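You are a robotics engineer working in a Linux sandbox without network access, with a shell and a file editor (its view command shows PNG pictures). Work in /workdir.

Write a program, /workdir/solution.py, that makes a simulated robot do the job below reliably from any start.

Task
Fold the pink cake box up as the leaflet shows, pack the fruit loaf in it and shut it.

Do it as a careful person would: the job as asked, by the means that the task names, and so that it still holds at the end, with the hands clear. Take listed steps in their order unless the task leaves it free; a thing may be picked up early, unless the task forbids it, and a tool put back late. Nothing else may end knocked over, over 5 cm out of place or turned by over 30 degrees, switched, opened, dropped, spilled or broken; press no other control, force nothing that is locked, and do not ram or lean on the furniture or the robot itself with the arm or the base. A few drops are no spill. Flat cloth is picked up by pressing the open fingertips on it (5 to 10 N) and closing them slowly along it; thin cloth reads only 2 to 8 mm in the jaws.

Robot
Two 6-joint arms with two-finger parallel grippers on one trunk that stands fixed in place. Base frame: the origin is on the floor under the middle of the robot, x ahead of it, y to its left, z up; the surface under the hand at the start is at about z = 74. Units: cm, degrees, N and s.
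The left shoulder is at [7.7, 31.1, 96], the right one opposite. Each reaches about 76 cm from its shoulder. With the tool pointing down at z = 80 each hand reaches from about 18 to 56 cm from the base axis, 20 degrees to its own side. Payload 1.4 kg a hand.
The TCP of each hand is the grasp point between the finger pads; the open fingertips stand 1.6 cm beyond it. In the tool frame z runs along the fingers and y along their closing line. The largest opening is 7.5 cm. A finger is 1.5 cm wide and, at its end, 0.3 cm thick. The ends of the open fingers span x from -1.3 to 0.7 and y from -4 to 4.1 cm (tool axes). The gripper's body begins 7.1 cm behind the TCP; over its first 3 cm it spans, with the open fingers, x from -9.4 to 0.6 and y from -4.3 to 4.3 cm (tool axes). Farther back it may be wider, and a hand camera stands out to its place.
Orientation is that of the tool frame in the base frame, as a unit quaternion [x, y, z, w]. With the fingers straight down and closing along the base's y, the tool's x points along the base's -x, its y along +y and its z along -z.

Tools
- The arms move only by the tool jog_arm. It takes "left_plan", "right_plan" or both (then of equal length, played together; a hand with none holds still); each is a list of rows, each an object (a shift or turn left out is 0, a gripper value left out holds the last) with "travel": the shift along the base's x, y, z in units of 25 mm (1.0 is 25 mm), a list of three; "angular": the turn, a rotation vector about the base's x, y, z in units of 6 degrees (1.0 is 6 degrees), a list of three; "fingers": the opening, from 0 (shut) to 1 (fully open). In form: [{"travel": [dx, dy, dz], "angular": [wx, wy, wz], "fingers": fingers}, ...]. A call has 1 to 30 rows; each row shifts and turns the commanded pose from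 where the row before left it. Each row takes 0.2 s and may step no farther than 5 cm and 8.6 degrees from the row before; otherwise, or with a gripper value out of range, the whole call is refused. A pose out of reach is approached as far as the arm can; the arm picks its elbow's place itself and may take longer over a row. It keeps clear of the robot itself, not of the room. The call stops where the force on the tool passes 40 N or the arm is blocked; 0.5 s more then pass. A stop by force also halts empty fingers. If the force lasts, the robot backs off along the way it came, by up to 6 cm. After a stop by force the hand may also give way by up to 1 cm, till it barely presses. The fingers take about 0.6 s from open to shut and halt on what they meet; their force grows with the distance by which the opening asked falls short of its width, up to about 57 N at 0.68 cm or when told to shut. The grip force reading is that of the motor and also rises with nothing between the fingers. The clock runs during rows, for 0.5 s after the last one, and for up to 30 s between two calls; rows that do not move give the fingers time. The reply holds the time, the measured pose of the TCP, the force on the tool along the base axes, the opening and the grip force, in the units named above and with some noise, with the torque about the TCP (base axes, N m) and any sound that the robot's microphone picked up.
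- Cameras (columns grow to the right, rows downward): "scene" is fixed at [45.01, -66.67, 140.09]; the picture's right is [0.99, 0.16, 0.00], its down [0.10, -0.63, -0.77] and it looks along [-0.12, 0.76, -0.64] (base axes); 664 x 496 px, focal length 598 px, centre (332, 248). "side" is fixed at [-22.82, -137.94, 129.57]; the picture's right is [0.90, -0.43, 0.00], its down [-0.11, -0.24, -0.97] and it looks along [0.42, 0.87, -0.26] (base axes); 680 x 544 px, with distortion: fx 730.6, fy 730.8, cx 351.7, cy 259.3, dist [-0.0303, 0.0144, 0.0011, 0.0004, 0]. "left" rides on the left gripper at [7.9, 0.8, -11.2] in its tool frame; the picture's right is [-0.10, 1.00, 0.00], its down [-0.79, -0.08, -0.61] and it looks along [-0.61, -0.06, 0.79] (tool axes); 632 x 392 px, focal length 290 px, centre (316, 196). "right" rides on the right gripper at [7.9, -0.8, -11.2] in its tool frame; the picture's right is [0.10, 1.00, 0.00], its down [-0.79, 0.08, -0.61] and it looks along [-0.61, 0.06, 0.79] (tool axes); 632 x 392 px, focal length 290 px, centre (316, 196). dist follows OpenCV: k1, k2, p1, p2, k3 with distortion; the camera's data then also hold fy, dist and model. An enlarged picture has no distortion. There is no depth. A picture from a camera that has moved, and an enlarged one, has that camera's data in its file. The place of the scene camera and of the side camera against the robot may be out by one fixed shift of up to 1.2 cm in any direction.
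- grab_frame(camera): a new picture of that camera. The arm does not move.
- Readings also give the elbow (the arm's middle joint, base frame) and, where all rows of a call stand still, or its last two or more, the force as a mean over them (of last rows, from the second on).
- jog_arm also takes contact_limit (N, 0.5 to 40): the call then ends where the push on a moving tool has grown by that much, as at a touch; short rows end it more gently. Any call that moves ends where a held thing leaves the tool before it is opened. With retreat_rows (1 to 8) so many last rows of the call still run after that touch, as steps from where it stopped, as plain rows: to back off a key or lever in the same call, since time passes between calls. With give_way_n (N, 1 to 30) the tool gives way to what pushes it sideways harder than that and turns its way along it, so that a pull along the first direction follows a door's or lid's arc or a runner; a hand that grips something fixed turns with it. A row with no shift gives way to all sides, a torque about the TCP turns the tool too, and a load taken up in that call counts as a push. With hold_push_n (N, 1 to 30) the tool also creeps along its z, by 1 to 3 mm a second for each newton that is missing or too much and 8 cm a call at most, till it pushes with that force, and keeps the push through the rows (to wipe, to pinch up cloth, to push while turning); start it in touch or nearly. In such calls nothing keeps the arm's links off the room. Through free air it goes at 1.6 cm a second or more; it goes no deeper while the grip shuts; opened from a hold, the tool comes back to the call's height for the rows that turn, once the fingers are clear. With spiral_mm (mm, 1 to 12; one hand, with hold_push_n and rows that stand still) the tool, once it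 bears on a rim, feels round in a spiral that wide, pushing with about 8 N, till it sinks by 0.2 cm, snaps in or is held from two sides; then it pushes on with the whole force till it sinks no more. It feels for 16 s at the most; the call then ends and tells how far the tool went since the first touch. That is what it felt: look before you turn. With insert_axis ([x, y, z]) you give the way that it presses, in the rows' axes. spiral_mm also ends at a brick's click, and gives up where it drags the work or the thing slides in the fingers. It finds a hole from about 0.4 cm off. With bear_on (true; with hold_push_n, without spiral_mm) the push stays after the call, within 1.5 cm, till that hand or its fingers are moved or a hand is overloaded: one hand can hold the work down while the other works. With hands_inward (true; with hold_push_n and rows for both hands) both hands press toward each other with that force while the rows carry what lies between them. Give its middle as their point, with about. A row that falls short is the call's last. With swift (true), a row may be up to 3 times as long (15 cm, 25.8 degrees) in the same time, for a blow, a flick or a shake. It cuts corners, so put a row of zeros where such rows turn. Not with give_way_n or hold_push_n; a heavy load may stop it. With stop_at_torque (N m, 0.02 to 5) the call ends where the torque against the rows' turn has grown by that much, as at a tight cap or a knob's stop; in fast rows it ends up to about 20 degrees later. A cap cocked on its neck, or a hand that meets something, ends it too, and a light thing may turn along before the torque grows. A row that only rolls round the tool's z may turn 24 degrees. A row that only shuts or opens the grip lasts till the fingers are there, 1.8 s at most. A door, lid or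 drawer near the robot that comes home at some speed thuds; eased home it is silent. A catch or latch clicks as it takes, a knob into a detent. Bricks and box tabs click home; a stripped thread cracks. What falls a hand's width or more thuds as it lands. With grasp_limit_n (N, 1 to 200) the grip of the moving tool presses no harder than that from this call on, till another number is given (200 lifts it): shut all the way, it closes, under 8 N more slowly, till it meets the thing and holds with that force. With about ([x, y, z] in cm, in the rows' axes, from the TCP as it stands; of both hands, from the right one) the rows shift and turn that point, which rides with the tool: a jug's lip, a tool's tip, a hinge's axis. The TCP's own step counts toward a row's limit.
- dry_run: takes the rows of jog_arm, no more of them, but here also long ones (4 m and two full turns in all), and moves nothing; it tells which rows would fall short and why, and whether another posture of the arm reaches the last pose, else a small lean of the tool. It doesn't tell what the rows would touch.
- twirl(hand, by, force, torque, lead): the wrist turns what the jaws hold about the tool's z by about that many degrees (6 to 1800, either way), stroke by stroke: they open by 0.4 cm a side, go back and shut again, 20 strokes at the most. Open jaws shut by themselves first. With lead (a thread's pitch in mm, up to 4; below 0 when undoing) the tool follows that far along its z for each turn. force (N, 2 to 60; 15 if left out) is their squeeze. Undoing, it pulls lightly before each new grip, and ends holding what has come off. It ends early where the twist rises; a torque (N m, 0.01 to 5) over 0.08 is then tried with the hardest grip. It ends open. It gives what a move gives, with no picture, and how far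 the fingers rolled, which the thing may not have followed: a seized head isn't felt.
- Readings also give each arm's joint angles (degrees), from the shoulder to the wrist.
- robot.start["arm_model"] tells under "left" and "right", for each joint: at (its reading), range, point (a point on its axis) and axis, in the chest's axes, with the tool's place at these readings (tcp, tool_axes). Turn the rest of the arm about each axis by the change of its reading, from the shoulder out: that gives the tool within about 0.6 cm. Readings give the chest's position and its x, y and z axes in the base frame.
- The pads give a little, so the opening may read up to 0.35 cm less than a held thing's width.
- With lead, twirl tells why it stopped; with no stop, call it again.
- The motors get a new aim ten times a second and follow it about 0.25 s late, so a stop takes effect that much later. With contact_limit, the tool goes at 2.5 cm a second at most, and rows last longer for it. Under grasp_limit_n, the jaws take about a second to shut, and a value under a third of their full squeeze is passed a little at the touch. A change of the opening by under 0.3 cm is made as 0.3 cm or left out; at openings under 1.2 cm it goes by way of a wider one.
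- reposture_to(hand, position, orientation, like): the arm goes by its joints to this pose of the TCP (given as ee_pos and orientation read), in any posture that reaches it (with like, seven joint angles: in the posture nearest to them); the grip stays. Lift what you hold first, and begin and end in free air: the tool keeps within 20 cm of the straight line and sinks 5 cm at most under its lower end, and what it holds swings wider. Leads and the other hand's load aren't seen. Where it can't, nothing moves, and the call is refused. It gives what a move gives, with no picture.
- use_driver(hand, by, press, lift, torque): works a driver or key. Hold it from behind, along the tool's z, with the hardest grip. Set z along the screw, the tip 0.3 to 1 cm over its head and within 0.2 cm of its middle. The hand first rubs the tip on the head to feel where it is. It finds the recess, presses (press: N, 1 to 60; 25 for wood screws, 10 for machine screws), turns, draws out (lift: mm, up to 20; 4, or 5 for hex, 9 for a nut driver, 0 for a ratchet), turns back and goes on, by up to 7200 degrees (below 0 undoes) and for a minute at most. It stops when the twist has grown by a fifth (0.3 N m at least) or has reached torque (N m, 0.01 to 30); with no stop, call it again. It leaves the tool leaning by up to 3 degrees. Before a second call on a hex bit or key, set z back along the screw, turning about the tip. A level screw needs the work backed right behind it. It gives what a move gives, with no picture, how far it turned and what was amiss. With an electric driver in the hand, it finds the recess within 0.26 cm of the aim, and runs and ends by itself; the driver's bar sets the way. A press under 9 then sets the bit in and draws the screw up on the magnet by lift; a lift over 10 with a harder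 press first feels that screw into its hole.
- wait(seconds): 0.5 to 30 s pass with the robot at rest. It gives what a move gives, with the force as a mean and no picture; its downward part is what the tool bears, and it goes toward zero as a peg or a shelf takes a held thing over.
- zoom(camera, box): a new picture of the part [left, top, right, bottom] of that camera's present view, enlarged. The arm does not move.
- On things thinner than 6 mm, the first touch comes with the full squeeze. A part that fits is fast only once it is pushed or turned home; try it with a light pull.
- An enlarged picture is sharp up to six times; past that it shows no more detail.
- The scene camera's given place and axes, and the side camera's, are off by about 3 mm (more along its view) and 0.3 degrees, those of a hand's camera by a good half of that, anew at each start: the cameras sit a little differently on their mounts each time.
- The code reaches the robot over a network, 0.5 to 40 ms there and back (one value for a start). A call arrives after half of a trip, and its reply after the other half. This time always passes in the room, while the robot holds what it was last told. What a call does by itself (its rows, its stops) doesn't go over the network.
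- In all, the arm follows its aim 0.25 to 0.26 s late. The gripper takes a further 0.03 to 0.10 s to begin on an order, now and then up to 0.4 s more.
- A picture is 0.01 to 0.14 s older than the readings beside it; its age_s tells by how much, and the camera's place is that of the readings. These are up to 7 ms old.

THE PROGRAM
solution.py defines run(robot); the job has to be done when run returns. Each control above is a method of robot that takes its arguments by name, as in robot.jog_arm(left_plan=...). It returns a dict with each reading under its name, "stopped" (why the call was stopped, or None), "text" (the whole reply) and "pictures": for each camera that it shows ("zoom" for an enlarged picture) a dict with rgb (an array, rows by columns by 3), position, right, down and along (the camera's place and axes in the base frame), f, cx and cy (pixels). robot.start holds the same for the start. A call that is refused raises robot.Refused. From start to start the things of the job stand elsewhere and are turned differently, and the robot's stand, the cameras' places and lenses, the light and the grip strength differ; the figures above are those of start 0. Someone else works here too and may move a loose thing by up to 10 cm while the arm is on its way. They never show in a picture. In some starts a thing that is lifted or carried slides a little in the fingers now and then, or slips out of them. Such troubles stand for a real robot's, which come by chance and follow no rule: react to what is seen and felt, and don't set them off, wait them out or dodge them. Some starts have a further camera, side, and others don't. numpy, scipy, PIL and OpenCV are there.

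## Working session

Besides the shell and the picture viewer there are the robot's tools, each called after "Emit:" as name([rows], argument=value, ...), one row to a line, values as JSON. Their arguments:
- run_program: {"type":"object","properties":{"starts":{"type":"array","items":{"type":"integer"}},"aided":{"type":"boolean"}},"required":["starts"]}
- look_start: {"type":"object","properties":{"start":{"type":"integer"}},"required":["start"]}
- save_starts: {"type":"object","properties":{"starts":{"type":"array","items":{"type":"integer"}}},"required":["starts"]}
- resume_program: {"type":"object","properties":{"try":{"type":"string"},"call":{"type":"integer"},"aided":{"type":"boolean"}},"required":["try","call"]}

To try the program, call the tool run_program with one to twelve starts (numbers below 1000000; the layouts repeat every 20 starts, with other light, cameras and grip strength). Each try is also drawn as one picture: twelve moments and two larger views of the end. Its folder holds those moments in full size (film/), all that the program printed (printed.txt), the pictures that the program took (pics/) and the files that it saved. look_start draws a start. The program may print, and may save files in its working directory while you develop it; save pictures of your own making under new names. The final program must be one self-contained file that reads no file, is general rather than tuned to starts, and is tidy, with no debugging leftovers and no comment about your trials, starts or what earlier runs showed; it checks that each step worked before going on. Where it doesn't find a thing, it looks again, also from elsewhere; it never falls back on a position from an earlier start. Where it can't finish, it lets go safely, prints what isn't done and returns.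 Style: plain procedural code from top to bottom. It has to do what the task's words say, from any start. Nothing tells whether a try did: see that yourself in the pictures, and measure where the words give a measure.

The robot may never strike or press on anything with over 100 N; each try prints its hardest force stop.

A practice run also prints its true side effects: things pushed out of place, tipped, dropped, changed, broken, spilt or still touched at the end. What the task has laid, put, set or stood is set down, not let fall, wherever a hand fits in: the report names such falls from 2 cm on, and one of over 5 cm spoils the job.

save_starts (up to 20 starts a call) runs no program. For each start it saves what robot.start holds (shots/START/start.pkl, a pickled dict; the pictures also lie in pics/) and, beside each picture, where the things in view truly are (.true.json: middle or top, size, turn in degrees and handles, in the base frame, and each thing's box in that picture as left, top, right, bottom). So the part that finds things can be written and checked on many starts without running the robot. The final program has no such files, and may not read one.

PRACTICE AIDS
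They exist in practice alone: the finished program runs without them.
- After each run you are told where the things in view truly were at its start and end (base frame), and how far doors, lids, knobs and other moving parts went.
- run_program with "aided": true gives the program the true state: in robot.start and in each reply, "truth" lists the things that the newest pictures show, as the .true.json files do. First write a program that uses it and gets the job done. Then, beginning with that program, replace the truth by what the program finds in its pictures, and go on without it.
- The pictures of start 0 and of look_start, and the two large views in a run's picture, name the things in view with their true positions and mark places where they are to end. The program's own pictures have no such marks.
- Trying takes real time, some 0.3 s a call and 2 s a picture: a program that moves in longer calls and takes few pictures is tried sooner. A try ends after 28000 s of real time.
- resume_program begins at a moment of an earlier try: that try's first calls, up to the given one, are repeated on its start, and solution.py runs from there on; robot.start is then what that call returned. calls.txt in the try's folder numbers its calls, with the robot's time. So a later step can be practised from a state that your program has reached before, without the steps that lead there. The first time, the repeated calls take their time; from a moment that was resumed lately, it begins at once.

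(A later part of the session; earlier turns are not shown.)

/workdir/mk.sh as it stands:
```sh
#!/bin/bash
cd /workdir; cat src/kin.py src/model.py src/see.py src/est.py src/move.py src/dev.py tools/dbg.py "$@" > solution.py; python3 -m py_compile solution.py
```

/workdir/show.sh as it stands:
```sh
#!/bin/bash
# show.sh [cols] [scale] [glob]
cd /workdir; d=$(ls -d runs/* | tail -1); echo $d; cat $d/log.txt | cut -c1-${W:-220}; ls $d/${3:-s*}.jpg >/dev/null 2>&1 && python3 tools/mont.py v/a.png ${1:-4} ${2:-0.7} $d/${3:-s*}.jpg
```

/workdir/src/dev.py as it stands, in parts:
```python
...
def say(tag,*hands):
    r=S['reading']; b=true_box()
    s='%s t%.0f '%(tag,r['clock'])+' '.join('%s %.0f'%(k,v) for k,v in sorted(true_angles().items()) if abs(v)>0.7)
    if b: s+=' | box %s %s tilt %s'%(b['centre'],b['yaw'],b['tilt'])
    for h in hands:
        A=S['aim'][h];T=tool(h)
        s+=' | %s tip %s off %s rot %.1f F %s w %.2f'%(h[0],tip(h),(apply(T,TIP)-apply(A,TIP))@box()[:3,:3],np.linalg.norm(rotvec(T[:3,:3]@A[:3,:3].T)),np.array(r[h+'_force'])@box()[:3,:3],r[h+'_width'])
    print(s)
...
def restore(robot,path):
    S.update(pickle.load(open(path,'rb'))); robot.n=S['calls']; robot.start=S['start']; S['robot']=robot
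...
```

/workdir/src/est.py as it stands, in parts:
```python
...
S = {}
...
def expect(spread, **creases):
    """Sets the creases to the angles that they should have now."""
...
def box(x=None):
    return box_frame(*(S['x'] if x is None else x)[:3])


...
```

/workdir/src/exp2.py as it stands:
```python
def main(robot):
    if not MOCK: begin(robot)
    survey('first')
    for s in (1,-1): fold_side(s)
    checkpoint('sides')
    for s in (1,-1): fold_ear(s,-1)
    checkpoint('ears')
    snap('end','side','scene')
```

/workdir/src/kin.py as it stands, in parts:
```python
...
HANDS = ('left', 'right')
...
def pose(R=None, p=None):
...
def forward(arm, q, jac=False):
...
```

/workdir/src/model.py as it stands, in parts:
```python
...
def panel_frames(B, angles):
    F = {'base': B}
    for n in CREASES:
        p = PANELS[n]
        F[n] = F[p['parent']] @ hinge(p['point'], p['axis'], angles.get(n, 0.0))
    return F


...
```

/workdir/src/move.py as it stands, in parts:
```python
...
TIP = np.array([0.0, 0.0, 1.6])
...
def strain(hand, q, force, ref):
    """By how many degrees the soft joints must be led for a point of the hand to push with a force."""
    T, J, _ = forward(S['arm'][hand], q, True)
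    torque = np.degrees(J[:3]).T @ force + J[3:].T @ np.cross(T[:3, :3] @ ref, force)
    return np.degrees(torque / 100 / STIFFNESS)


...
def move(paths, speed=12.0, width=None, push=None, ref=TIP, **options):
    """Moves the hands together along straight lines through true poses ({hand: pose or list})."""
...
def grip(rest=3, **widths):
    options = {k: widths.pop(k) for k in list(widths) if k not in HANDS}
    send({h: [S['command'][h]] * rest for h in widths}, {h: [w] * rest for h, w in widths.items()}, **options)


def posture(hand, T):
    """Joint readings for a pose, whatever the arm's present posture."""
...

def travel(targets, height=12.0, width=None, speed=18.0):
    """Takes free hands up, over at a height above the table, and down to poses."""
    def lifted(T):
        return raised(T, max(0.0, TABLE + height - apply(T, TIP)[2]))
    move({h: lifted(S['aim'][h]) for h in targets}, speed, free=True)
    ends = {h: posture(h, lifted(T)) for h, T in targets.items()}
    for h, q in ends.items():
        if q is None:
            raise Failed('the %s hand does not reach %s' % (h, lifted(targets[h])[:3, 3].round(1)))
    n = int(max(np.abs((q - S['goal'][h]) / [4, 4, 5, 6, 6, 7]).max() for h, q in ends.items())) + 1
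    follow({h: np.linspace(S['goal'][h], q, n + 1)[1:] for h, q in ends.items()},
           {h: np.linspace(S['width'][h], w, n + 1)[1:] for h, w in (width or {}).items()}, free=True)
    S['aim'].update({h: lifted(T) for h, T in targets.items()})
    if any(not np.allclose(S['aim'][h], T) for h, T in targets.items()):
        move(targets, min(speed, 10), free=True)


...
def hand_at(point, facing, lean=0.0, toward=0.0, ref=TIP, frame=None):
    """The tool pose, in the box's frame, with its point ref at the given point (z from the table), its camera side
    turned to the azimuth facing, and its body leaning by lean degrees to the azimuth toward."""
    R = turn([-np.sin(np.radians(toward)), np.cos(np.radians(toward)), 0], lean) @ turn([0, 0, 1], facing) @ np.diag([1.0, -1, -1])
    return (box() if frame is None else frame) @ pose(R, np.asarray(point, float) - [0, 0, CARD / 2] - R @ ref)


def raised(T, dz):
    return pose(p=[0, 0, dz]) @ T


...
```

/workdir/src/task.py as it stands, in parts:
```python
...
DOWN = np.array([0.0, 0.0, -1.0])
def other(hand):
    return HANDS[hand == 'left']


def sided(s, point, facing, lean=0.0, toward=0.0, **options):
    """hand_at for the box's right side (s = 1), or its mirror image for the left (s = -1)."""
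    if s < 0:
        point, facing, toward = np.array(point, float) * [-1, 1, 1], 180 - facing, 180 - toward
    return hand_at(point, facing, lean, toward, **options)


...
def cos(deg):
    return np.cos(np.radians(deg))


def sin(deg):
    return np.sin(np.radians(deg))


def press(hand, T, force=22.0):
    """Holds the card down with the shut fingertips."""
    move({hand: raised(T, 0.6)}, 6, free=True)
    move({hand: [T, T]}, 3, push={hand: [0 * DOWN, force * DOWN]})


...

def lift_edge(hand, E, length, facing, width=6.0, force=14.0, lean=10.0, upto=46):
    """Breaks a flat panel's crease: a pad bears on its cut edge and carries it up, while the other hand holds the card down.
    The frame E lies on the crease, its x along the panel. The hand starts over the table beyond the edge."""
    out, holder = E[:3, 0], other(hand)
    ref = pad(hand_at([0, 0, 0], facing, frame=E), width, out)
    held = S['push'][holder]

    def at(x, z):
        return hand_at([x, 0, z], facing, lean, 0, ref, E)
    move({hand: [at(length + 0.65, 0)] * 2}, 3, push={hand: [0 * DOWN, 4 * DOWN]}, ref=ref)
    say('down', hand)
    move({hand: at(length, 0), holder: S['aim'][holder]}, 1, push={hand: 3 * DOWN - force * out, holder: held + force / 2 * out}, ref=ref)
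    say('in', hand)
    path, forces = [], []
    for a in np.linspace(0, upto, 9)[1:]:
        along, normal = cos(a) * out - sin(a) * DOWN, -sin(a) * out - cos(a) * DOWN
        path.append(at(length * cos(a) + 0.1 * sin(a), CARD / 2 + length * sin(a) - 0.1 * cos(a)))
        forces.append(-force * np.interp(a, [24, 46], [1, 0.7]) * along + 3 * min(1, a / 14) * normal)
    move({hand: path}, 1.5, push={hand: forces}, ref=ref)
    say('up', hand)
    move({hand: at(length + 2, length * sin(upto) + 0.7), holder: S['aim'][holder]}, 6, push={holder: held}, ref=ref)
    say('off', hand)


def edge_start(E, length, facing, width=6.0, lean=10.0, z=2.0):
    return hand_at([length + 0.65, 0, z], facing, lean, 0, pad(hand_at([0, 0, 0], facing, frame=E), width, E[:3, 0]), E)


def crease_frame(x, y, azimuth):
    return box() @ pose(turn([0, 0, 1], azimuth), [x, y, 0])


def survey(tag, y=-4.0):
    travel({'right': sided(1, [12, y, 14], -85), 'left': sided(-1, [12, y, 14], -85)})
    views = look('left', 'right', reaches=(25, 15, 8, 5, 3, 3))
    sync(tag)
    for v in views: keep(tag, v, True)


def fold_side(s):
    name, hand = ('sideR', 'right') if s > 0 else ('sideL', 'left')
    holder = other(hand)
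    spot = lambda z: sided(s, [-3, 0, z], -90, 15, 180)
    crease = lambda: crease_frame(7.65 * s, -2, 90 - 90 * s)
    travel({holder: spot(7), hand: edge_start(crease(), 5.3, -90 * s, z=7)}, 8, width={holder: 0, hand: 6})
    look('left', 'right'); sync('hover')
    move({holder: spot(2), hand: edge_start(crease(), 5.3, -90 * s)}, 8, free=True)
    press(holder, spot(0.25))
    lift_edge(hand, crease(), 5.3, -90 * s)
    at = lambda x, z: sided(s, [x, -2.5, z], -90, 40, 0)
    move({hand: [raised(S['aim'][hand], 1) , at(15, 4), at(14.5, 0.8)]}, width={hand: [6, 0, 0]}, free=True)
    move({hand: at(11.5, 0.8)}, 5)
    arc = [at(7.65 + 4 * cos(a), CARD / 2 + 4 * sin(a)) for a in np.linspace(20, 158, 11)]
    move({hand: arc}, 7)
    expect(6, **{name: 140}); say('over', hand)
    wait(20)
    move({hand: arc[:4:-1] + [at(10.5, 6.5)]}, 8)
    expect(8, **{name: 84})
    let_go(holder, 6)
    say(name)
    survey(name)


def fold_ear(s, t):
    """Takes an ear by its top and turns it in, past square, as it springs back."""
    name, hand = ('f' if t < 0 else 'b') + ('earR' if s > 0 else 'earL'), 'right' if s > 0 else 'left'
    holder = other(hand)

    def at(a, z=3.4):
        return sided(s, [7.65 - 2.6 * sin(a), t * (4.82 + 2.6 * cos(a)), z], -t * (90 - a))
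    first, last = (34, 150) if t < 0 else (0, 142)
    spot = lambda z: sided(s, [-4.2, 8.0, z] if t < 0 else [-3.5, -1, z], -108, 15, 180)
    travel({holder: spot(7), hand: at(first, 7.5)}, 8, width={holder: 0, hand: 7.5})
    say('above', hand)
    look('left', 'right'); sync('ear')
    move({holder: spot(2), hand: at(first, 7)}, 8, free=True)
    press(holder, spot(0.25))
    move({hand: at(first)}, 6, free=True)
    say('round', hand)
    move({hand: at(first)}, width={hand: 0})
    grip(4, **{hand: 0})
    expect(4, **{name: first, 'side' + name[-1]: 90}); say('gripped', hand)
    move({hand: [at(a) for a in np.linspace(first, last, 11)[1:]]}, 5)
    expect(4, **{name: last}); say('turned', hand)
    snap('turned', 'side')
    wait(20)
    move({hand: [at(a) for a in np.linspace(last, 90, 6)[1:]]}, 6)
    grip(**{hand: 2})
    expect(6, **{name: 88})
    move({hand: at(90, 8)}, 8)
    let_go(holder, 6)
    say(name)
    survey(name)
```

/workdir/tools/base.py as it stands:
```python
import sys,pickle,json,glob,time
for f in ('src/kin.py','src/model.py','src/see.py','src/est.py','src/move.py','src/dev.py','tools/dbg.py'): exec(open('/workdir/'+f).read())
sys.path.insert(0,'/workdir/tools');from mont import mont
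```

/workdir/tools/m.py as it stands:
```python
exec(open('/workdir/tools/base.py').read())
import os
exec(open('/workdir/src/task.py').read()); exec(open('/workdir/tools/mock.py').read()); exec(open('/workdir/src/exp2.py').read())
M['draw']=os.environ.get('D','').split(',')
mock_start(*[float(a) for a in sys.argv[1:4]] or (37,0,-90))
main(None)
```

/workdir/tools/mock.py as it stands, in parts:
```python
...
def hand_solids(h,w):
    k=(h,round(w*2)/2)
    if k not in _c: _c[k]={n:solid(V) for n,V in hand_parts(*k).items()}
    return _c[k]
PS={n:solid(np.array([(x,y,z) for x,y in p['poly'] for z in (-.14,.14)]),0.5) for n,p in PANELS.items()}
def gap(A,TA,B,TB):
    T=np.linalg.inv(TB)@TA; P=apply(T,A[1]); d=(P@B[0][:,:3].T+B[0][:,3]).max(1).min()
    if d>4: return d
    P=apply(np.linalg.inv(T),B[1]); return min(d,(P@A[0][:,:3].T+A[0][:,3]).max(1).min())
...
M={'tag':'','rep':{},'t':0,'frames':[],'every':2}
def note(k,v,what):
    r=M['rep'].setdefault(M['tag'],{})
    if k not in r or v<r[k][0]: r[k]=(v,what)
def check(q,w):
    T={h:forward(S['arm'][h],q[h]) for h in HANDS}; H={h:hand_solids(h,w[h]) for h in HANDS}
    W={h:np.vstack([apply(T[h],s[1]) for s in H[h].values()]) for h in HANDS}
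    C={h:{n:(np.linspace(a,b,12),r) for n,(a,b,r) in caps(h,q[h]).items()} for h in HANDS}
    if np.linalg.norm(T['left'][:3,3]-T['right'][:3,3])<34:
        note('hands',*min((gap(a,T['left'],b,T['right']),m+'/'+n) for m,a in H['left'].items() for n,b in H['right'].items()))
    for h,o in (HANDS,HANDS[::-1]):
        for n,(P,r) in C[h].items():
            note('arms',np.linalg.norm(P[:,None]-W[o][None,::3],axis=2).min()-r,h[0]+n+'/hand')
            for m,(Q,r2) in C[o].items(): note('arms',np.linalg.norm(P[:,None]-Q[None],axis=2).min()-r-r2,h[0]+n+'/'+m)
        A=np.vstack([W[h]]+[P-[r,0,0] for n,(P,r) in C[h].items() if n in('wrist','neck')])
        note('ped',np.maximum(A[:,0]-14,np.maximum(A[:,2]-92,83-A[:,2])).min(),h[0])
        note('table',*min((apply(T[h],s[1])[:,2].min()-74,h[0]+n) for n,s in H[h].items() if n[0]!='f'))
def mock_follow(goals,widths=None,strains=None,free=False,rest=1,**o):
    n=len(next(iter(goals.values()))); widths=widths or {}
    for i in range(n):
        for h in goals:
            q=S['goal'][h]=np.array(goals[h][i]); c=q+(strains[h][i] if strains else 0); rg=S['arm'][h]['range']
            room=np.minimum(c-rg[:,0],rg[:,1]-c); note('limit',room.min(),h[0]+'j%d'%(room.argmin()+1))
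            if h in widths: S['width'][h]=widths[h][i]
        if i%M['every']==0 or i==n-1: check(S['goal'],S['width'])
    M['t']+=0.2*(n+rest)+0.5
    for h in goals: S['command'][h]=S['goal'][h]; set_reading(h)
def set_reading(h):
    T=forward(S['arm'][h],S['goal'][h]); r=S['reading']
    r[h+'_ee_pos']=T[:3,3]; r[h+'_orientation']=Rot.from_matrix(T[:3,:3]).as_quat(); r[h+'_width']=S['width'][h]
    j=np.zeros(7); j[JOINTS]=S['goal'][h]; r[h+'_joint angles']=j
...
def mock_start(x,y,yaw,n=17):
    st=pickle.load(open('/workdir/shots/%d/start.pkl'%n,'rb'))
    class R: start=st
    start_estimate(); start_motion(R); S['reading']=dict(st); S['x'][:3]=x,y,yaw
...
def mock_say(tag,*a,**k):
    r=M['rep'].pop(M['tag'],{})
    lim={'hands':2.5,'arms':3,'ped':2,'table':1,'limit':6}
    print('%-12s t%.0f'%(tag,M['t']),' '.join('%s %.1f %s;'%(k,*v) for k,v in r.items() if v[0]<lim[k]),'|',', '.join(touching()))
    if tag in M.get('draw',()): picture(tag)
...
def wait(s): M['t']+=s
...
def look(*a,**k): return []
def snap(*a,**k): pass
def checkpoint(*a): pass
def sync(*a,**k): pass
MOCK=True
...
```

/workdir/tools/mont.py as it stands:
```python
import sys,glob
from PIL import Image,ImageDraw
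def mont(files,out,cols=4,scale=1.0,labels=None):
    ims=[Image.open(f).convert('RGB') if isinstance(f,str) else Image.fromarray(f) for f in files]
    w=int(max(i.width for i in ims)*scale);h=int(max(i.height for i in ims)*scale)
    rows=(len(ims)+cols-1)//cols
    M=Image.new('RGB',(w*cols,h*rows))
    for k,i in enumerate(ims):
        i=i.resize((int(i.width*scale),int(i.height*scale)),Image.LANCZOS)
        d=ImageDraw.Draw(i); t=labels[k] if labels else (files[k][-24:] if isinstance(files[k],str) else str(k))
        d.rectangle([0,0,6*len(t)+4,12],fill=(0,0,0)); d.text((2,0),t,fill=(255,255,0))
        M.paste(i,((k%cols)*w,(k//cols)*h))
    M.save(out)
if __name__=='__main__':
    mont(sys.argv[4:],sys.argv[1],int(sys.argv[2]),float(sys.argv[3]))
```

View /workdir/v/a.png

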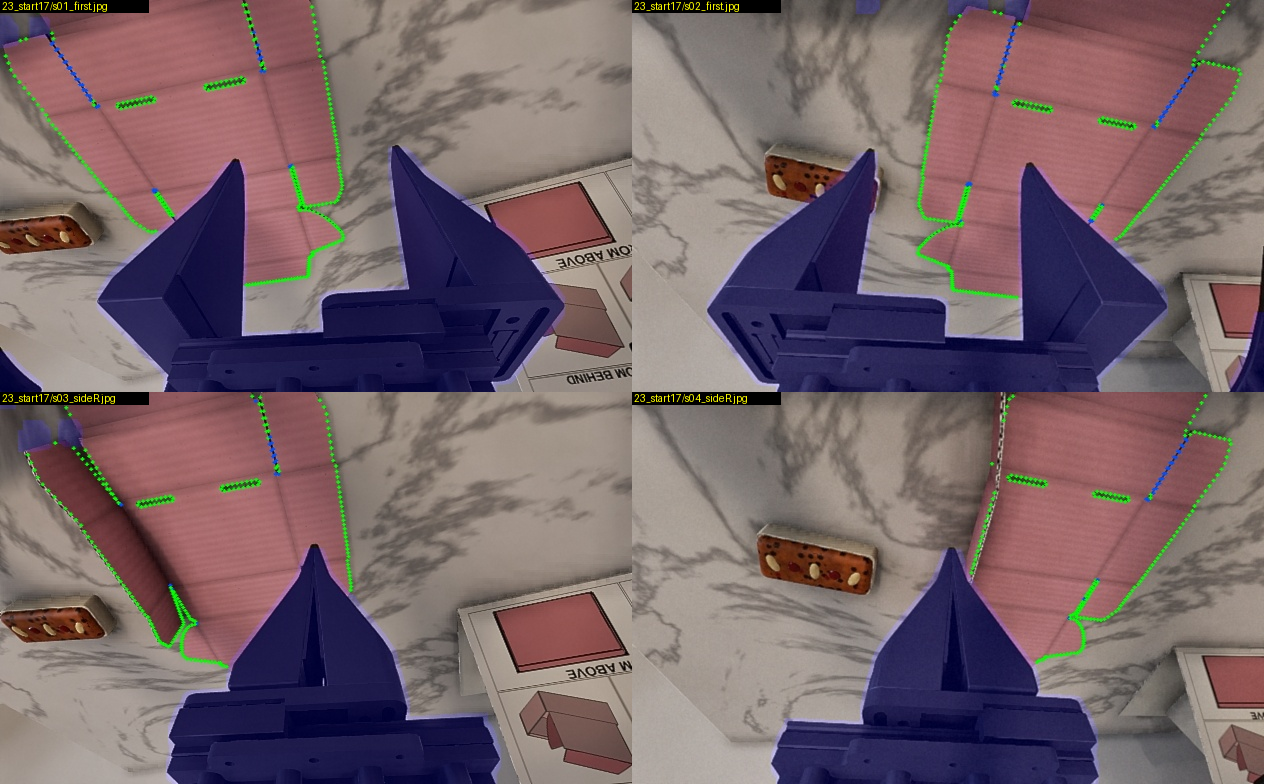

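```bash
cd /workdir; cat > tools/gap.py <<'EOF'
exec(open('/workdir/tools/base.py').read())
exec(open('/workdir/tools/mock.py').read())
mock_start(37.4,1.9,-100)
L=pickle.load(open(sys.argv[1]+'/moves.pkl','rb'))
c=dict(S['command'])
for i,l in enumerate(L):
    c[l['h']]=l['cmds'][-1]
    M['tag']=i; check(c,{'left':float(sys.argv[2]),'right':float(sys.argv[3])})
    r=M['rep'][i]
    if r.get('hands',[9])[0]<4 or r['arms'][0]<4: print(i,l['h'],r.get('hands'),r['arms'],(forward(S['arm'][l['h']],c[l['h']])[:3,3]-forward(S['arm'][l['h']],l['q'])[:3,3]))
EOF
python3 tools/gap.py runs/023_start17 0 6;python3 tools/gap.py runs/023_start17 6 0 | tail -3
```

```text
15 right (np.float64(1.5627625320079797), 'rail/f+1') (np.float64(2.476163355800974), 'lwrist/hand') [4.21 8.11 2.35]
16 left (np.float64(-0.23578404387316532), 'rail/f+1') (np.float64(1.1135154090176753), 'lwrist/hand') [-2.81  1.31 -6.  ]
17 right (np.float64(2.5052457852881647), 'rail/f+1') (np.float64(2.308157816757541), 'lwrist/hand') [2.97 4.87 2.32]
41 right (np.float64(2.0653258247881565), 'f+1/u+1') (np.float64(2.8445652289485386), 'rwrist/hand') [-0.63 -0.26 -5.46]
17 right (np.float64(3.6955393629937263), 'rail/f-1') (np.float64(4.413724893061677), 'lwrist/hand') [2.97 4.87 2.32]
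40 left (np.float64(4.293847903387817), 'f-1/rail') (np.float64(3.245481003597374), 'rwrist/hand') [-0.2  -6.33  0.93]
41 right (np.float64(0.6814258366431338), 'f-1/rail') (np.float64(1.9750555354867378), 'rwrist/hand') [-0.63 -0.26 -5.46]
```

```bash
cd /workdir; python3 - <<'EOF'
s=open('tools/mock.py').read()
s=s.replace("            if h in widths: S['width'][h]=widths[h][i]\n        if i%M['every']==0 or i==n-1: check(S['goal'],S['width'])",
"""            if h in widths: S['width'][h]=widths[h][i]
            S['command'][h]=c
        if i%M['every']==0 or i==n-1:
            check(S['goal'],S['width'])
            if any(np.abs(S['command'][h]-S['goal'][h]).max()>1 for h in HANDS): check(S['command'],S['width'],'C')""")
s=s.replace("for h in goals: S['command'][h]=S['goal'][h]; set_reading(h)","for h in goals: set_reading(h)")
s=s.replace("def check(q,w):","def check(q,w,c=''):").replace("note('hands',","note(c+'hands',").replace("note('arms',","note(c+'arms',").replace("note('ped',","note(c+'ped',").replace("        note('table',","        if not c: note('table',")
s=s.replace("lim={'hands':2.5,","lim={'Chands':3.5,'Carms':3.5,'Cped':2,'hands':2.5,")
open('tools/mock.py','w').write(s)
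s=open('src/task.py').read()
s=s.replace("width=6.0, force=14.0, lean=10.0, upto=46","width=4.0, force=14.0, lean=12.0, upto=46").replace("width=6.0, lean=10.0, z=2.0","width=4.0, lean=12.0, z=2.0")
s=s.replace("width={holder: 0, hand: 6})","width={holder: 0, hand: 4})").replace("width={hand: [6, 0, 0]}","width={hand: [4, 0, 0]}")
s=s.replace("sided(s, [-3, 0, z], -90, 15, 180)","sided(s, [-4, -1, z], -90, 12, 180)").replace("held + force / 2 * out","held + force / 3 * out")
open('src/task.py','w').write(s)
EOF
python3 tools/m.py 37.4 1.9 -100; ./mk.sh src/task.py src/exp2.py
```

```text
down         t14  | lf+1/base -0.1
in           t15 Chands 2.5 rail/f+1; | lf+1/base -0.1, rf-1/sideR -0.0
up           t19 Chands 2.2 rail/f+1; | lf+1/base -0.1
off          t21  | lf+1/base -0.1
over         t27  | lf+1/base -0.1, rf+1/sideR -0.3
sideR        t52  | 
down         t65  | rf-1/base -0.1
in           t67  | lf+1/sideL -0.0, rf-1/base -0.1
up           t71  | rf-1/base -0.1
off          t72  | rf-1/base -0.1
over         t78  | lf+1/sideL -0.3, rf-1/base -0.1
sideL        t104  | 
above        t113  | 
round        t119  | lf+1/back -0.1, lu+1/bearL 0.2, rf+1/fearR 0.0
gripped      t120  | lf+1/back -0.1, lu+1/bearL 0.2, rf-1/fearR -0.1
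turned       t124 hands 2.0 rail/u+1; Carms 1.1 lfore/wrist; | lf+1/back -0.1, lu+1/bearL 0.2, rf-1/sideR 0.1, rf-1/fearR -0.1
fearR        t151 hands 1.9 rail/u+1; arms 1.8 lfore/wrist; Carms 1.1 lfore/wrist; | 
above        t161  | 
round        t167  | lf-1/fearL 0.0, rf-1/back -0.1, ru-1/bearR -0.1
gripped      t168  | lf+1/fearL -0.1, rf-1/back -0.1, ru-1/bearR -0.1
turned       t173 hands 2.0 u-1/rail; | lf+1/sideL 0.1, lf-1/fearL -0.1, rf-1/back -0.1, ru-1/bearR -0.1
fearL        t199 hands 1.9 u-1/rail; | 
```

```bash
cd /workdir; cat > tools/opt.py <<'EOF'
exec(open('/workdir/tools/base.py').read())
exec(open('/workdir/src/task.py').read()); exec(open('/workdir/tools/mock.py').read())
def holder_score(h,T,force,work,skip=('base',),w=0):
    """work: list of (q_true,q_cmd,width,angles) of the other hand"""
    q=posture(h,T)
    if q is None: return -9,'reach'
    c=q+strain(h,q,force,TIP); rg=S['arm'][h]['range']; o=other(h)
    out=[((np.minimum(c-rg[:,0],rg[:,1]-c)-[0,0,6,0,0,0]).min()/2.5,'limit')]
    M['tag']='o'; M['rep'].pop('o',None)
    for qt,qc,wo,ang in work:
        check({h:q,o:qt},{h:w,o:wo}); check({h:c,o:qc},{h:w,o:wo},'C')
        for n,F in panel_frames(box(),ang).items():
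            if n not in skip: out.append((3*min(gap(a,T,PS[n],F) for m,a in hand_solids(h,w).items()),n))
    out+=[(v[0],k+v[1]) for k,v in M['rep']['o'].items() if k!='table']
    return min(out)
def search(f,x0,sd,n=150,seed=0):
    rng=np.random.default_rng(seed); x=np.array(x0,float); b=f(x); sd=np.array(sd,float)
    for i in range(n):
        y=x+sd*rng.normal(size=len(x))*(1-0.8*i/n); v=f(y)
        if v[0]>b[0]: x,b=y,v
    return x,b
def work(h,T,w,ang,force=np.zeros(3),ref=TIP):
    q=posture(h,T); return (q,q+strain(h,q,np.array(force,float),ref),w,ang)
EOF
cat > /tmp/o1.py <<'EOF'
exec(open('/workdir/tools/opt.py').read())
mock_start(37,0,-90)
for t,rng_,x0 in ((-1,(34,60,90,120,150),[-4.2,8,-108,15,180]),(1,(0,40,80,110,142),[-4,-2,-90,15,180])):
    ang=lambda a: dict(sideR=90,sideL=90,fearR=a) if t<0 else dict(sideR=90,sideL=90,fearR=90,fearL=90,front=90,top=90,inner=90,bearR=a)
    W=[work('right',sided(1,[7.65 - 2.6 * sin(a), t * (4.82 + 2.6 * cos(a)), 3.4], -t * (90 - a)),0,ang(a)) for a in rng_]
    f=lambda x: holder_score('left',hand_at([x[0],x[1],0.25],*x[2:]),22*DOWN,W,skip=('base','back','lid')) if x[1]<12 and x[0]>-6.5 else (-9,'')
    for seed in (0,1): print(t,search(f,x0,[.7,1.5,10,4,15],70,seed))
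EOF
time python3 /tmp/o1.py
```

```text
-1 (array([  -4.57,   11.96, -103.77,   17.83,  160.67]), (np.float64(3.177317422180341), 'bearL'))
-1 (array([  -4.64,   11.99, -119.46,    9.25,  179.67]), (np.float64(2.6962834290735858), 'Carmslfore/wrist'))
1 (array([ -3.83,  -2.79, -93.71,  19.  , 194.62]), (np.float64(-1.0708587774470972), 'handsrail/u+1'))
1 (array([ -2.72,  -2.99, -95.12,  22.34, 184.08]), (np.float64(-1.058040490725693), 'handsrail/u+1'))
real	0m17.881s
user	0m18.001s
sys	0m0.052s
```

```bash
cd /workdir; sed -i 's/\[-4.2, 8.0, z\] if t < 0 else \[-3.5, -1, z\], -108, 15, 180)/[-4.5, 11.8, z], -104, 15, 165)/' src/task.py; python3 tools/m.py 37.4 1.9 -100 | tail -10; ./mk.sh src/task.py src/exp2.py
```

```text
up           t19 Chands 2.2 rail/f+1; | lf+1/base -0.1
off          t21  | lf+1/base -0.1
over         t27  | lf+1/base -0.1, rf+1/sideR -0.3
sideR        t52  | 
down         t65  | rf-1/base -0.1
in           t67  | lf+1/sideL -0.0, rf-1/base -0.1
up           t71  | rf-1/base -0.1
off          t72  | rf-1/base -0.1
over         t78  | lf+1/sideL -0.3, rf-1/base -0.1
sideL        t104  | Traceback (most recent call last):
  File "/workdir/tools/m.py", line 6, in <module>
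    main(None)
    ~~~~^^^^^^
  File "<string>", line 6, in main
  File "<string>", line 116, in fold_ear
  File "<string>", line 177, in travel
Failed: the left hand does not reach [50.   4.7 83.5]
```

Emit:
run_program(starts=[17], aided=true)

```text
start 17: the program ran to its end; ended at 112 s after 49 calls; force stops 0; side effects: none; picture: runs/024_start17/film.png
truly, at the start (base frame, cm): pink cake box middle [37.4, 1.9, 74.1], turned -100.0 degrees; fruit loaf middle [40.1, -21.6, 75.5], turned -105.0 degrees; pink cake box inside top [37.5, 1.9, 74.3], turned -100.0 degrees; pink cake box right side middle [35.6, -8.2, 74.1], turned to -0.0 degrees (shut 90.0, open 0.0); pink cake box right back ear middle [43.2, -9.6, 74.1], turned to 0.0 degrees (shut 90.0, open 0.0); pink cake box right front ear middle [27.9, -6.8, 74.1], turned to -0.0 degrees (shut 90.0, open 0.0); pink cake box right lid wing middle [50.9, -9.6, 74.1], turned to 0.0 degrees (shut 90.0, open 0.0); cake box leaflet middle [65.9, 44.6, 87.3], turned -92.0 degrees; pink cake box back wall middle [45.1, 0.5, 74.1], turned to -0.0 degrees (shut 90.0, open 0.0); pink cake box front wall middle [29.7, 3.3, 74.1], turned to -0.0 degrees (shut 90.0, open 0.0); pink cake box lid middle [52.3, -0.7, 74.1], turned to -0.0 degrees (shut 90.0, open 0.0); pink cake box wall top middle [26.7, 3.8, 74.1], turned to -0.0 degrees (shut 90.0, open 0.0); pink cake box inner wall middle [23.8, 4.4, 74.1], turned to -0.0 degrees (shut 90.0, open 0.0); pink cake box lid flap middle [59.0, -1.9, 74.1], turned to -0.0 degrees (shut 90.0, open 0.0); pink cake box left front ear middle [31.6, 13.4, 74.1], turned to -0.0 degrees (shut 90.0, open 0.0); pink cake box left side middle [39.2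, 12.1, 74.1], turned to -0.0 degrees (shut 90.0, open 0.0)
truly, at the end (base frame, cm): pink cake box middle [37.4, 2.0, 74.2], turned -100.0 degrees; fruit loaf middle [40.1, -21.6, 75.5], turned -105.0 degrees; pink cake box inside top [37.6, 2.0, 74.3], turned -100.0 degrees; pink cake box right front ear middle [28.4, -4.9, 76.8], turned to -11.5 degrees (shut 90.0, open 0.0); pink cake box left front ear middle [31.2, 11.5, 76.8], turned to -6.9 degrees (shut 90.0, open 0.0); pink cake box right side middle [36.1, -5.7, 76.8], turned to 86.6 degrees (shut 90.0, open 0.0); pink cake box left side middle [38.8, 9.8, 76.8], turned to 85.0 degrees (shut 90.0, open 0.0); pink cake box right back ear middle [43.5, -7.6, 76.8], turned to -11.5 degrees (shut 90.0, open 0.0); pink cake box left back ear middle [46.5, 8.8, 76.8], turned to -6.9 degrees (shut 90.0, open 0.0); pink cake box front wall middle [29.7, 3.4, 74.2], turned to 0.0 degrees (shut 90.0, open 0.0); pink cake box wall top middle [26.8, 3.9, 74.2], turned to -0.0 degrees (shut 90.0, open 0.0); pink cake box inner wall middle [23.9, 4.4, 74.2], turned to -0.0 degrees (shut 90.0, open 0.0); pink cake box back wall middle [45.1, 0.7, 74.2], turned to 0.0 degrees (shut 90.0, open 0.0); pink cake box right lid wing middle [51.0, -9.5, 74.2], turned to -0.0 degrees (shut 90.0, open 0.0); pink cake box left lid wing middle [54.1, 8.2, 74.2], turned to -0.0 degrees (shut 90.0, open 0.0); pink cake box lid middle [52.3, -0.6, 74.2], turned to -0.0 degrees (shut 90.0, open 0.0)
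truly, parts that move: pink cake box right side turns from 90 (shut) to 0 (open) degrees: -0 at the start, -0 to 145.5 on the way, 86.6 at the end; pink cake box right back ear turns from 90 (shut) to 0 (open) degrees: 0 at the start, -25.8 to 0 on the way, -11.5 at the end; pink cake box right front ear turns from 90 (shut) to 0 (open) degrees: -0 at the start, -25.8 to -0 on the way, -11.5 at the end; pink cake box right lid wing turns from 90 (shut) to 0 (open) degrees: 0 at the start, 0 to 0 on the way, -0 at the end; pink cake box back wall turns from 90 (shut) to 0 (open) degrees: -0 at the start, -0 to -0 on the way, 0 at the end; pink cake box front wall turns from 90 (shut) to 0 (open) degrees: -0 at the start, -0 to -0 on the way, 0 at the end; pink cake box lid turns from 90 (shut) to 0 (open) degrees: -0 at the start, -0 to -0 on the way, -0 at the end; pink cake box wall top turns from 90 (shut) to 0 (open) degrees: -0 at the start, -0 to -0 on the way, -0 at the end
```

```bash
cd /workdir; W=200 ./show.sh 3 0.8
```

```text
runs/024_start17
  est first: box [-0.01  0.04 -0.13] 
  est hover: box [-0.01  0.04 -0.14] 
down t15  | box [37.4, 1.9, 74.1] -100.0 tilt 0 | r tip [12.08 -2.36  0.41] off [ 0.44 -0.36 -0.  ] rot 1.3 F [ 0.92 -1.16 10.4 ] w 4.03
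in t16  | box [37.4, 2.0, 74.1] -100.0 tilt 0 | r tip [10.32 -2.09  0.58] off [-0.67 -0.09  0.16] rot 2.1 F [18.61 -5.81  7.  ] w 4.14
up t20 sideR 52 | box [37.4, 2.0, 74.1] -100.0 tilt 0 | r tip [ 8.57 -2.1   4.77] off [-0.88 -0.1   0.47] rot 1.7 F [ 8.54 -2.33  2.8 ] w 4.10
off t22 sideR 22 | box [37.4, 2.0, 74.1] -100.0 tilt 0 | r tip [12.5  -2.16  5.18] off [-0.49 -0.16  0.25] rot 1.8 F [-3.05  3.42 -2.2 ] w 4.03
over t28 bearR -11 fearR -11 sideR 141 | box [37.4, 2.0, 74.1] -100.0 tilt 0 | r tip [ 4.98 -2.8   2.3 ] off [ 1.04 -0.3   0.66] rot 2.4 F [11.81 -3.58 10.7 ] w 0.00
sideR t54 bearR -12 fearR -12 sideR 87 | box [37.4, 2.1, 74.2] -100.0 tilt 0
  est sideR: box [0.04 0.15 0.17] bearR -0/-12 fearR -0/-12
  est hover: box [0.04 0.14 0.2 ] 
down t68 bearR -12 fearR -12 sideR 87 | box [37.4, 2.1, 74.1] -100.0 tilt 0 | l tip [-11.77  -2.01   0.36] off [-0.13 -0.01 -0.06] rot 0.3 F [0.47 0.79 8.  ] w 3.98
in t69 bearR -12 fearR -12 sideR 87 | box [37.4, 2.1, 74.1] -100.0 tilt 0 | l tip [-10.33  -2.11   0.55] off [ 0.67 -0.11  0.13] rot 2.0 F [-14.35  -6.23   5.4 ] w 4.11
up t73 bearR -12 fearR -12 sideL 38 sideR 87 | box [37.4, 2.1, 74.1] -100.0 tilt 0 | l tip [-9.42 -1.99  3.8 ] off [ 0.03  0.01 -0.5 ] rot 0.3 F [-8.83 -0.    0.2 ] w 4.06
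off t75 bearR -12 fearR -12 sideL 14 sideR 87 | box [37.4, 2.1, 74.1] -100.0 tilt 0 | l tip [-12.94  -2.04   4.67] off [ 0.06 -0.04 -0.26] rot 0.3 F [ 1.11  4.76 -1.9 ] w 4.00
over t81 bearL -8 bearR -12 fearL -8 fearR -12 sideL 139 sideR 87 | box [37.4, 2.1, 74.1] -100.0 tilt 0 | l tip [-5.1  -2.61  2.25] off [-1.16 -0.11  0.61] rot 2.1 F [-6.59 -1.24  9.4 ] w 0.00
sideL t108 bearL -7 bearR -12 fearL -7 fearR -12 sideL 85 sideR 87 | box [37.4, 2.0, 74.2] -100.0 tilt 0
  est sideL: box [ 0.04 -0.07  0.11] bearL 0/-7 fearL -0/-7
CHECKPOINT sides call 48
Traceback (most recent call last):
  File "solution.py", line 719, in run
    try: main(Counted(robot))
         ~~~~^^^^^^^^^^^^^^^^
  File "solution.py", line 890, in main
    for s in (1,-1): fold_ear(s,-1)
                     ~~~~~~~~^^^^^^
  File "solution.py", line 864, in fold_ear
    travel({holder: spot(7), hand: at(first, 7.5)}, 8, width={holder: 0, hand: 7.5})
    ~~~~~~^^^^^^^^^^^^^^^^^^^^^^^^^^^^^^^^^^^^^^^^^^^^^^^^^^^^^^^^^^^^^^^^^^^^^^^^^^
  File "solution.py", line 631, in travel
    raise Failed('the %s hand does not reach %s' % (h, lifted(targets[h])[:3, 3].round(1)))
<run_path>.Failed: the left hand does not reach [50.   4.7 83.5]
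```

```bash
cd /workdir; python3 - <<'EOF'
s=open('src/task.py').read()
s=s.replace("[-4.5, 11.8, z], -104, 15, 165)","[-4.3, 9.2, z], -106, 13, 170)")
s=s.replace("""    move({hand: at(length + 2, length * sin(upto) + 0.7), holder: S['aim'][holder]}, 6, push={holder: held}, ref=ref)
    say('off', hand)
""","""    move({hand: S['aim'][hand], holder: S['aim'][holder]}, push={holder: held}, ref=ref)
    say('off', hand)
""")
s=s.replace("move({hand: [raised(S['aim'][hand], 1) , at(15, 4), at(14.5, 0.8)]}, width={hand: [4, 0, 0]}, free=True)",
"move({hand: [edge_start(crease(), 6.5, -90 * s, z=4.7), at(15, 4), at(14.5, 0.8)]}, width={hand: [4, 0, 0]}, free=True)")
s=s.replace("""    snap('turned', 'side')
    wait(20)
""","""    snap('turned', 'side')
    wait(8)
""")
s+='''

def fold_front():
    hand, holder = 'right', 'left'
    spot = lambda z: hand_at([-3, 1.2, z], 180, 20, 90)
    crease = lambda: crease_frame(0.7, -5.15, -90)
    travel({holder: spot(7), hand: edge_start(crease(), 11.1, 90, z=7)}, 8, width={holder: 0, hand: 4})
    say('above', hand)
    look('left', 'right'); sync('front')
    move({holder: spot(2), hand: edge_start(crease(), 11.1, 90)}, 8, free=True)
    press(holder, spot(0.25))
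    lift_edge(hand, crease(), 11.1, 90, upto=40)
    expect(4, front=40)
    checkpoint('lifted')
    roll_front()


def roll_front():
    hand, holder = 'right', 'left'
    front = lambda y, z, w=4.0, lean=12: hand_at([0.7, y, z], 0, lean, -90, TIP + [0, w / 2, 0])
    rear = lambda y, z, w, lean=0: hand_at([0.7, y, z], 0, lean, -90, TIP - [0, w / 2, 0])
    move({hand: [front(-5.15 - r * cos(a) - 0.14 * sin(a), 0.14 + r * sin(a)) for a, r in ((50, 10.6), (62, 10.1), (76, 9.9), (90, 9.9))]}, 6)
    expect(4, front=90); say('upright', hand); snap('upright', 'side', 'right')
    for a, f in ((10, 6), (25, 6), (45, 3), (65, 1), (90, 1)):
        move({hand: front(-5.15 + 4.5 * sin(a) - 0.14 * cos(a), 5.44 + 4.5 * cos(a) + 0.14 * sin(a))}, 4, push={hand: f * box()[:3, :3] @ [0, cos(a), -sin(a)]})
        expect(4, top=a); say('top%d' % a, hand)
    snap('level', 'side', 'right')
    checkpoint('level')
'''
open('src/task.py','w').write(s)
EOF
cat > src/exp2.py <<'EOF'
def main(robot):
    if MOCK: expect(1,sideR=87,sideL=85); survey('')
    else: restore(robot,'/workdir/runs/024_start17/cp_sides.pkl')
    for s in (1,-1): fold_ear(s,-1)
    checkpoint('ears')
    fold_front()
EOF
D=upright,top90 python3 tools/m.py 37.4 1.9 -100; ./mk.sh src/task.py src/exp2.py
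```

```text
above        t11  | 
round        t16  | lf+1/back -0.1, lf+1/lid 0.2, rf+1/fearR 0.1
gripped      t17  | lf+1/back -0.1, lf+1/lid 0.2, rf-1/fearR -0.1
turned       t22 arms 2.9 lfore/wrist; Carms 1.1 lfore/wrist; | lf+1/back -0.1, lf+1/lid 0.2, rf-1/sideR 0.1, rf-1/fearR -0.1
fearR        t37 arms 1.5 lfore/wrist; Carms 1.1 lfore/wrist; | Traceback (most recent call last):
  File "/workdir/tools/m.py", line 6, in <module>
    main(None)
    ~~~~^^^^^^
  File "<string>", line 4, in main
  File "<string>", line 136, in fold_ear
  File "<string>", line 77, in survey
  File "<string>", line 173, in travel
  File "<string>", line 123, in move
Failed: the left hand does not reach [47.3  4.9 87.6]
```

```bash
cd /workdir; sed -i 's/def travel(targets, height=12.0/def travel(targets, height=8.0/' src/move.py; python3 - <<'EOF'
s=open('tools/opt.py').read()
s=s.replace("    M['tag']='o'","    up=posture(h,raised(T,8))\n    if up is None: return -8,'reach up'\n    out.append(((175-up[2])/10,'elbow'))\n    M['tag']='o'")
open('tools/opt.py','w').write(s)
EOF
cat > /tmp/o1.py <<'EOF'
exec(open('/workdir/tools/opt.py').read())
mock_start(37,0,-90)
for x in (30,38,44,48,50): print(x,posture('left',pose(np.diag([-1.,1,-1]),[x,5,80])))
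for t,rng_,x0 in ((-1,(34,60,90,120,150),[-4.2,8,-108,15,180]),):
    ang=lambda a: dict(sideR=90,sideL=85,fearR=a,bearL=-8) 
    W=[work('right',sided(1,[7.65 - 2.6 * sin(a), t * (4.82 + 2.6 * cos(a)), 3.4], -t * (90 - a)),0,ang(a)) for a in rng_]
    f=lambda x: holder_score('left',hand_at([x[0],x[1],0.25],*x[2:]),15*DOWN,W,skip=('base','back','lid')) if x[1]<12 and x[0]>-6.5 else (-9,'')
    for seed in (0,1,2): print(t,search(f,x0,[.7,1.5,15,4,20],120,seed))
EOF
time python3 /tmp/o1.py
```

```text
30 [ 41.34  34.01 103.11  42.87  89.99  41.35]
38 [34.47 46.33 81.32 52.34 89.99 34.47]
44 [30.51 58.99 57.58 63.43 89.99 30.52]
48 [28.31 75.12 25.84 79.03 89.99 28.31]
50 None
-1 (array([  -4.62,   11.68, -123.44,   19.35,  164.57]), (np.float64(3.7294789182661034), 'handsrail/f-1'))
-1 (array([  -5.08,   11.06, -126.59,   11.84,  166.6 ]), (np.float64(3.124529017510252), 'handsrail/f-1'))
-1 (array([  -4.19,   11.74, -118.16,   18.88,  167.71]), (np.float64(3.7998506783133537), 'handsrail/f+1'))
real	0m22.755s
user	0m22.799s
sys	0m0.081s
```

```bash
cd /workdir; sed -i 's/(175-up\[2\])\/10/up[2]\/12/' tools/opt.py; sed -i '/^for x in/d' /tmp/o1.py; python3 /tmp/o1.py
```

```text
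-1 (array([  -4.4 ,   11.69, -117.53,   23.75,  173.54]), (np.float64(3.43779882898664), 'bearL'))
-1 (array([  -4.36,   10.77, -115.44,   13.7 ,  173.89]), (np.float64(2.999288283335183), 'bearL'))
-1 (array([  -3.78,    9.57, -130.11,   18.12,  161.2 ]), (np.float64(2.910216795647081), 'handsrail/f-1'))
```

```bash
cd /workdir; sed -i 's/\[-4.3, 9.2, z\], -106, 13, 170)/[-4.2, 11.3, z], -120, 21, 173)/' src/task.py; sed -i 's/    press(holder, spot(0.25))\n    move({hand: at(first)}/X/' src/task.py; python3 - <<'EOF'
s=open('/workdir/src/task.py').read()
s=s.replace("    press(holder, spot(0.25))\n    move({hand: at(first)}","    press(holder, spot(0.25), 16)\n    move({hand: at(first)}")
open('/workdir/src/task.py','w').write(s)
EOF
D=upright,top90 python3 tools/m.py 37.4 1.9 -100; ./mk.sh src/task.py src/exp2.py
```

```text
Traceback (most recent call last):
  File "/workdir/tools/m.py", line 6, in <module>
    main(None)
    ~~~~^^^^^^
  File "<string>", line 4, in main
  File "<string>", line 116, in fold_ear
  File "<string>", line 177, in travel
Failed: the left hand does not reach [49.4  4.6 83.5]
```

```bash
cd /workdir; cat > /tmp/o1.py <<'EOF'
exec(open('/workdir/tools/opt.py').read())
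mock_start(37,0,-90)
for pitch in (15,25,32):
  for t,rng_,x0 in ((-1,(34,60,90,120,150),[-4.2,2,-100,15,180]),(1,(0,40,80,110,142),[-4,-2,-90,15,180])):
    ang=lambda a: dict(sideR=90,sideL=85,fearR=a,bearL=-8) if t<0 else dict(sideR=90,sideL=90,fearR=90,fearL=90,front=90,top=90,inner=90,bearR=a)
    P=[sided(1,[7.65 - 3.3 * sin(a), t * (4.82 + 3.3 * cos(a)), 3.4], -t * (90 - a),pitch,-t*(90-a)) for a in rng_]
    Q=[posture('right',T) for T in P]
    print(pitch,t,[None if q is None else q[3:].round().tolist() for q in Q])
    W=[work('right',T,0,ang(a)) for T,a,q in zip(P,rng_,Q) if q is not None]
    f=lambda x: holder_score('left',hand_at([x[0],x[1],0.25],*x[2:]),15*DOWN,W,skip=('base','back','lid')) if x[1]<7 and x[0]>-6.5 else (-9,'')
    print('   ',search(f,x0,[.7,1.5,15,4,20],80,0))
EOF
python3 /tmp/o1.py
```

```text
15 -1 [[40.0, 75.0, -101.0], [34.0, 76.0, -74.0], [28.0, 79.0, -45.0], [24.0, 85.0, -17.0], [24.0, 92.0, 9.0]]
    (array([ -3.87,   6.52, -97.25,  15.88, 137.8 ]), (np.float64(2.9516804466689193), 'handsrail/u+1'))
15 1 [[36.0, 97.0, 29.0], [34.0, 88.0, -7.0], [38.0, 79.0, -44.0], [44.0, 76.0, -74.0], [52.0, 76.0, -107.0]]
    (array([ -3.61,  -3.81, -88.21,  15.3 , 163.64]), (np.float64(-0.4345563967227538), 'handsrail/u-1'))
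25 -1 [[46.0, 66.0, -108.0], [32.0, 65.0, -79.0], [17.0, 71.0, -47.0], [9.0, 82.0, -18.0], [7.0, 94.0, 10.0]]
    (array([  -4.14,    6.81, -102.65,    8.11,  172.68]), (np.float64(3.017646803813655), 'bearL'))
25 1 [[21.0, 103.0, 30.0], [16.0, 87.0, -7.0], [26.0, 72.0, -46.0], [41.0, 66.0, -77.0], [59.0, 67.0, -112.0]]
    (array([ -3.67,  -1.19, -82.13,  18.56, 230.43]), (np.float64(0.4728635604799063), 'handsrail/u-1'))
32 -1 [[50.0, 60.0, -113.0], [31.0, 58.0, -83.0], [10.0, 65.0, -48.0], [-3.0, 79.0, -18.0], [-5.0, 96.0, 10.0]]
    (array([  -3.43,    6.52, -131.91,   12.2 ,  159.32]), (np.float64(4.400617193499019), 'handsrail/u-1'))
32 1 [[10.0, 107.0, 30.0], [4.0, 85.0, -7.0], [18.0, 66.0, -46.0], [40.0, 58.0, -80.0], None]
    (array([ -3.81,  -2.61, -88.46,  11.54, 193.99]), (np.float64(1.1964612048099807), 'handsrail/u+1'))
```

```bash
cd /workdir; python3 - <<'EOF'
s=open('/workdir/src/task.py').read()
s=s.replace("[7.65 - 2.6 * sin(a), t * (4.82 + 2.6 * cos(a)), z], -t * (90 - a))","[7.65 - 3.7 * sin(a), t * (4.82 + 3.7 * cos(a)), z], -t * (90 - a), 25, -t * (90 - a))")
s=s.replace("[-4.2, 11.3, z], -120, 21, 173)","[-3.9, 6.8, z], -112, 13, 175)").replace("first, last = (34, 150)","first, last = (36, 150)")
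s=s.replace("    press(holder, spot(0.25), 16)\n    move({hand: at(first)}, 6, free=True)","    press(holder, spot(0.25), 16)\n    move({hand: at(first)}, 6, free=True)")
open('/workdir/src/task.py','w').write(s)
EOF
D=upright,top90 python3 tools/m.py 37.4 1.9 -100; ./mk.sh src/task.py src/exp2.py
```

```text
above        t11  | 
round        t16  | lf+1/back -0.1, rf+1/fearR -0.1
gripped      t17  | lf+1/back -0.1, rf-1/fearR -0.1
turned       t22  | lf+1/back -0.1, rf-1/sideR 0.0, rf+1/fearR -0.1
fearR        t36  | Traceback (most recent call last):
  File "/workdir/tools/m.py", line 6, in <module>
    main(None)
    ~~~~^^^^^^
  File "<string>", line 4, in main
  File "<string>", line 116, in fold_ear
  File "<string>", line 177, in travel
Failed: the left hand does not reach [31.3  8.9 83.5]
```

```bash
cd /workdir; python3 - <<'EOF'
s=open('/workdir/src/task.py').read()
a=s.index("    def at(a, z=3.4):"); b=s.index("    expect(4, **{name: first")
s=s[:a]+'''    def at(a, z=3.4, place=None):
        place = a if place is None else place
        return sided(s, [7.65 - 3.7 * sin(place), t * (4.82 + 3.7 * cos(place)), z], -t * (90 - a), 25, -t * (90 - a))
    first, last = next(a for a in range(30, 70, 3) if all(posture(hand, at(a - 3, z, p)) is not None for z, p in ((8, 0), (3.4, a)))), 150
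    spot = lambda z: sided(s, [-3.9, 6.8, z], -112, 13, 175)
    travel({holder: spot(7), hand: at(first, 7.5, 0)}, 8, width={holder: 0, hand: 7.5})
    say('above %d' % first, hand)
    look('left', 'right'); sync('ear')
    move({holder: spot(2), hand: at(first, 7, 0)}, 8, free=True)
    press(holder, spot(0.25), 16)
    move({hand: at(first, place=0)}, 6, free=True)
    say('round', hand)
    move({hand: at(first)}, 3, width={hand: 1.5})
    grip(4, **{hand: 0})
'''+s[b:]
open('/workdir/src/task.py','w').write(s)
EOF
D=upright,top90 python3 tools/m.py 37.4 1.9 -100; ./mk.sh src/task.py src/exp2.py
```

```text
above 30     t11  | 
round        t16  | lf+1/back -0.1
gripped      t18  | lf+1/back -0.1, rf-1/fearR -0.1
turned       t22  | lf+1/back -0.1, rf-1/sideR 0.0, rf+1/fearR -0.1
fearR        t37  | 
above 51     t47  | 
round        t52  | rf-1/back -0.1, ru-1/bearR 0.2
gripped      t54  | lf+1/fearL -0.1, rf-1/back -0.1, ru-1/bearR 0.2
turned       t59  | lf+1/sideL 0.0, lf+1/fearL -0.1, rf-1/back -0.1, ru-1/bearR 0.2
fearL        t73  | Traceback (most recent call last):
  File "/workdir/tools/m.py", line 6, in <module>
    main(None)
    ~~~~^^^^^^
  File "<string>", line 6, in main
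  File "<string>", line 144, in fold_front
  File "<string>", line 177, in travel
Failed: the left hand does not reach [39.6  4.6 83.5]
```

```bash
cd /workdir; cat > /tmp/o2.py <<'EOF'
exec(open('/workdir/tools/opt.py').read())
mock_start(37,0,-90)
front = lambda y, z, w=4.0, lean=12: hand_at([0.7, y, z], 0, lean, -90, TIP + [0, w / 2, 0])
base=dict(sideR=90,sideL=90,fearR=90,fearL=90,front=90)
for wl in (12,25):
  W=[work('right',front(-5.15 + 4.5 * sin(a), 5.44 + 4.5 * cos(a),w,wl),w,dict(base,top=a),f*box()[:3,:3]@[0,cos(a),-sin(a)]) for a,f,w in((20,7,4),(45,3,3),(80,1,0))]
  for x0 in ([-3,1.5,180,15,90],[-3,1.5,200,20,120],[-3,2,230,20,130]):
    f=lambda x: holder_score('left',hand_at([x[0],x[1],0.25],*x[2:]),22*DOWN,W) if x[1]<2.5 and x[0]>-6.5 else (-9,'')
    print(wl,'   ',search(f,x0,[.7,.7,15,4,20],120,0))
EOF
python3 /tmp/o2.py
```

```text
12     (array([ -5.13,   2.27, 190.18,  31.33, 126.89]), (np.float64(-1.5585769437998236), 'Carmslfore/hand'))
12     (array([ -3.75,   0.22, 244.14,  26.86, 144.81]), (np.float64(-1.4545840782345558), 'sideL'))
12     (array([ -4.08,   2.06, 265.07,  20.46, 138.19]), (np.float64(-0.7212553686686807), 'Carmslfore/hand'))
25     (array([ -6.05,   2.42, 171.5 ,  26.79, 114.52]), (np.float64(-1.1473728153972442), 'sideL'))
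25     (array([ -3.97,   1.76, 245.08,  23.27, 130.04]), (np.float64(-0.08286241188125298), 'sideL'))
25     (array([ -3.09,   2.17, 238.45,  25.11, 143.92]), (np.float64(0.21478808134877703), 'Carmslfore/hand'))
```

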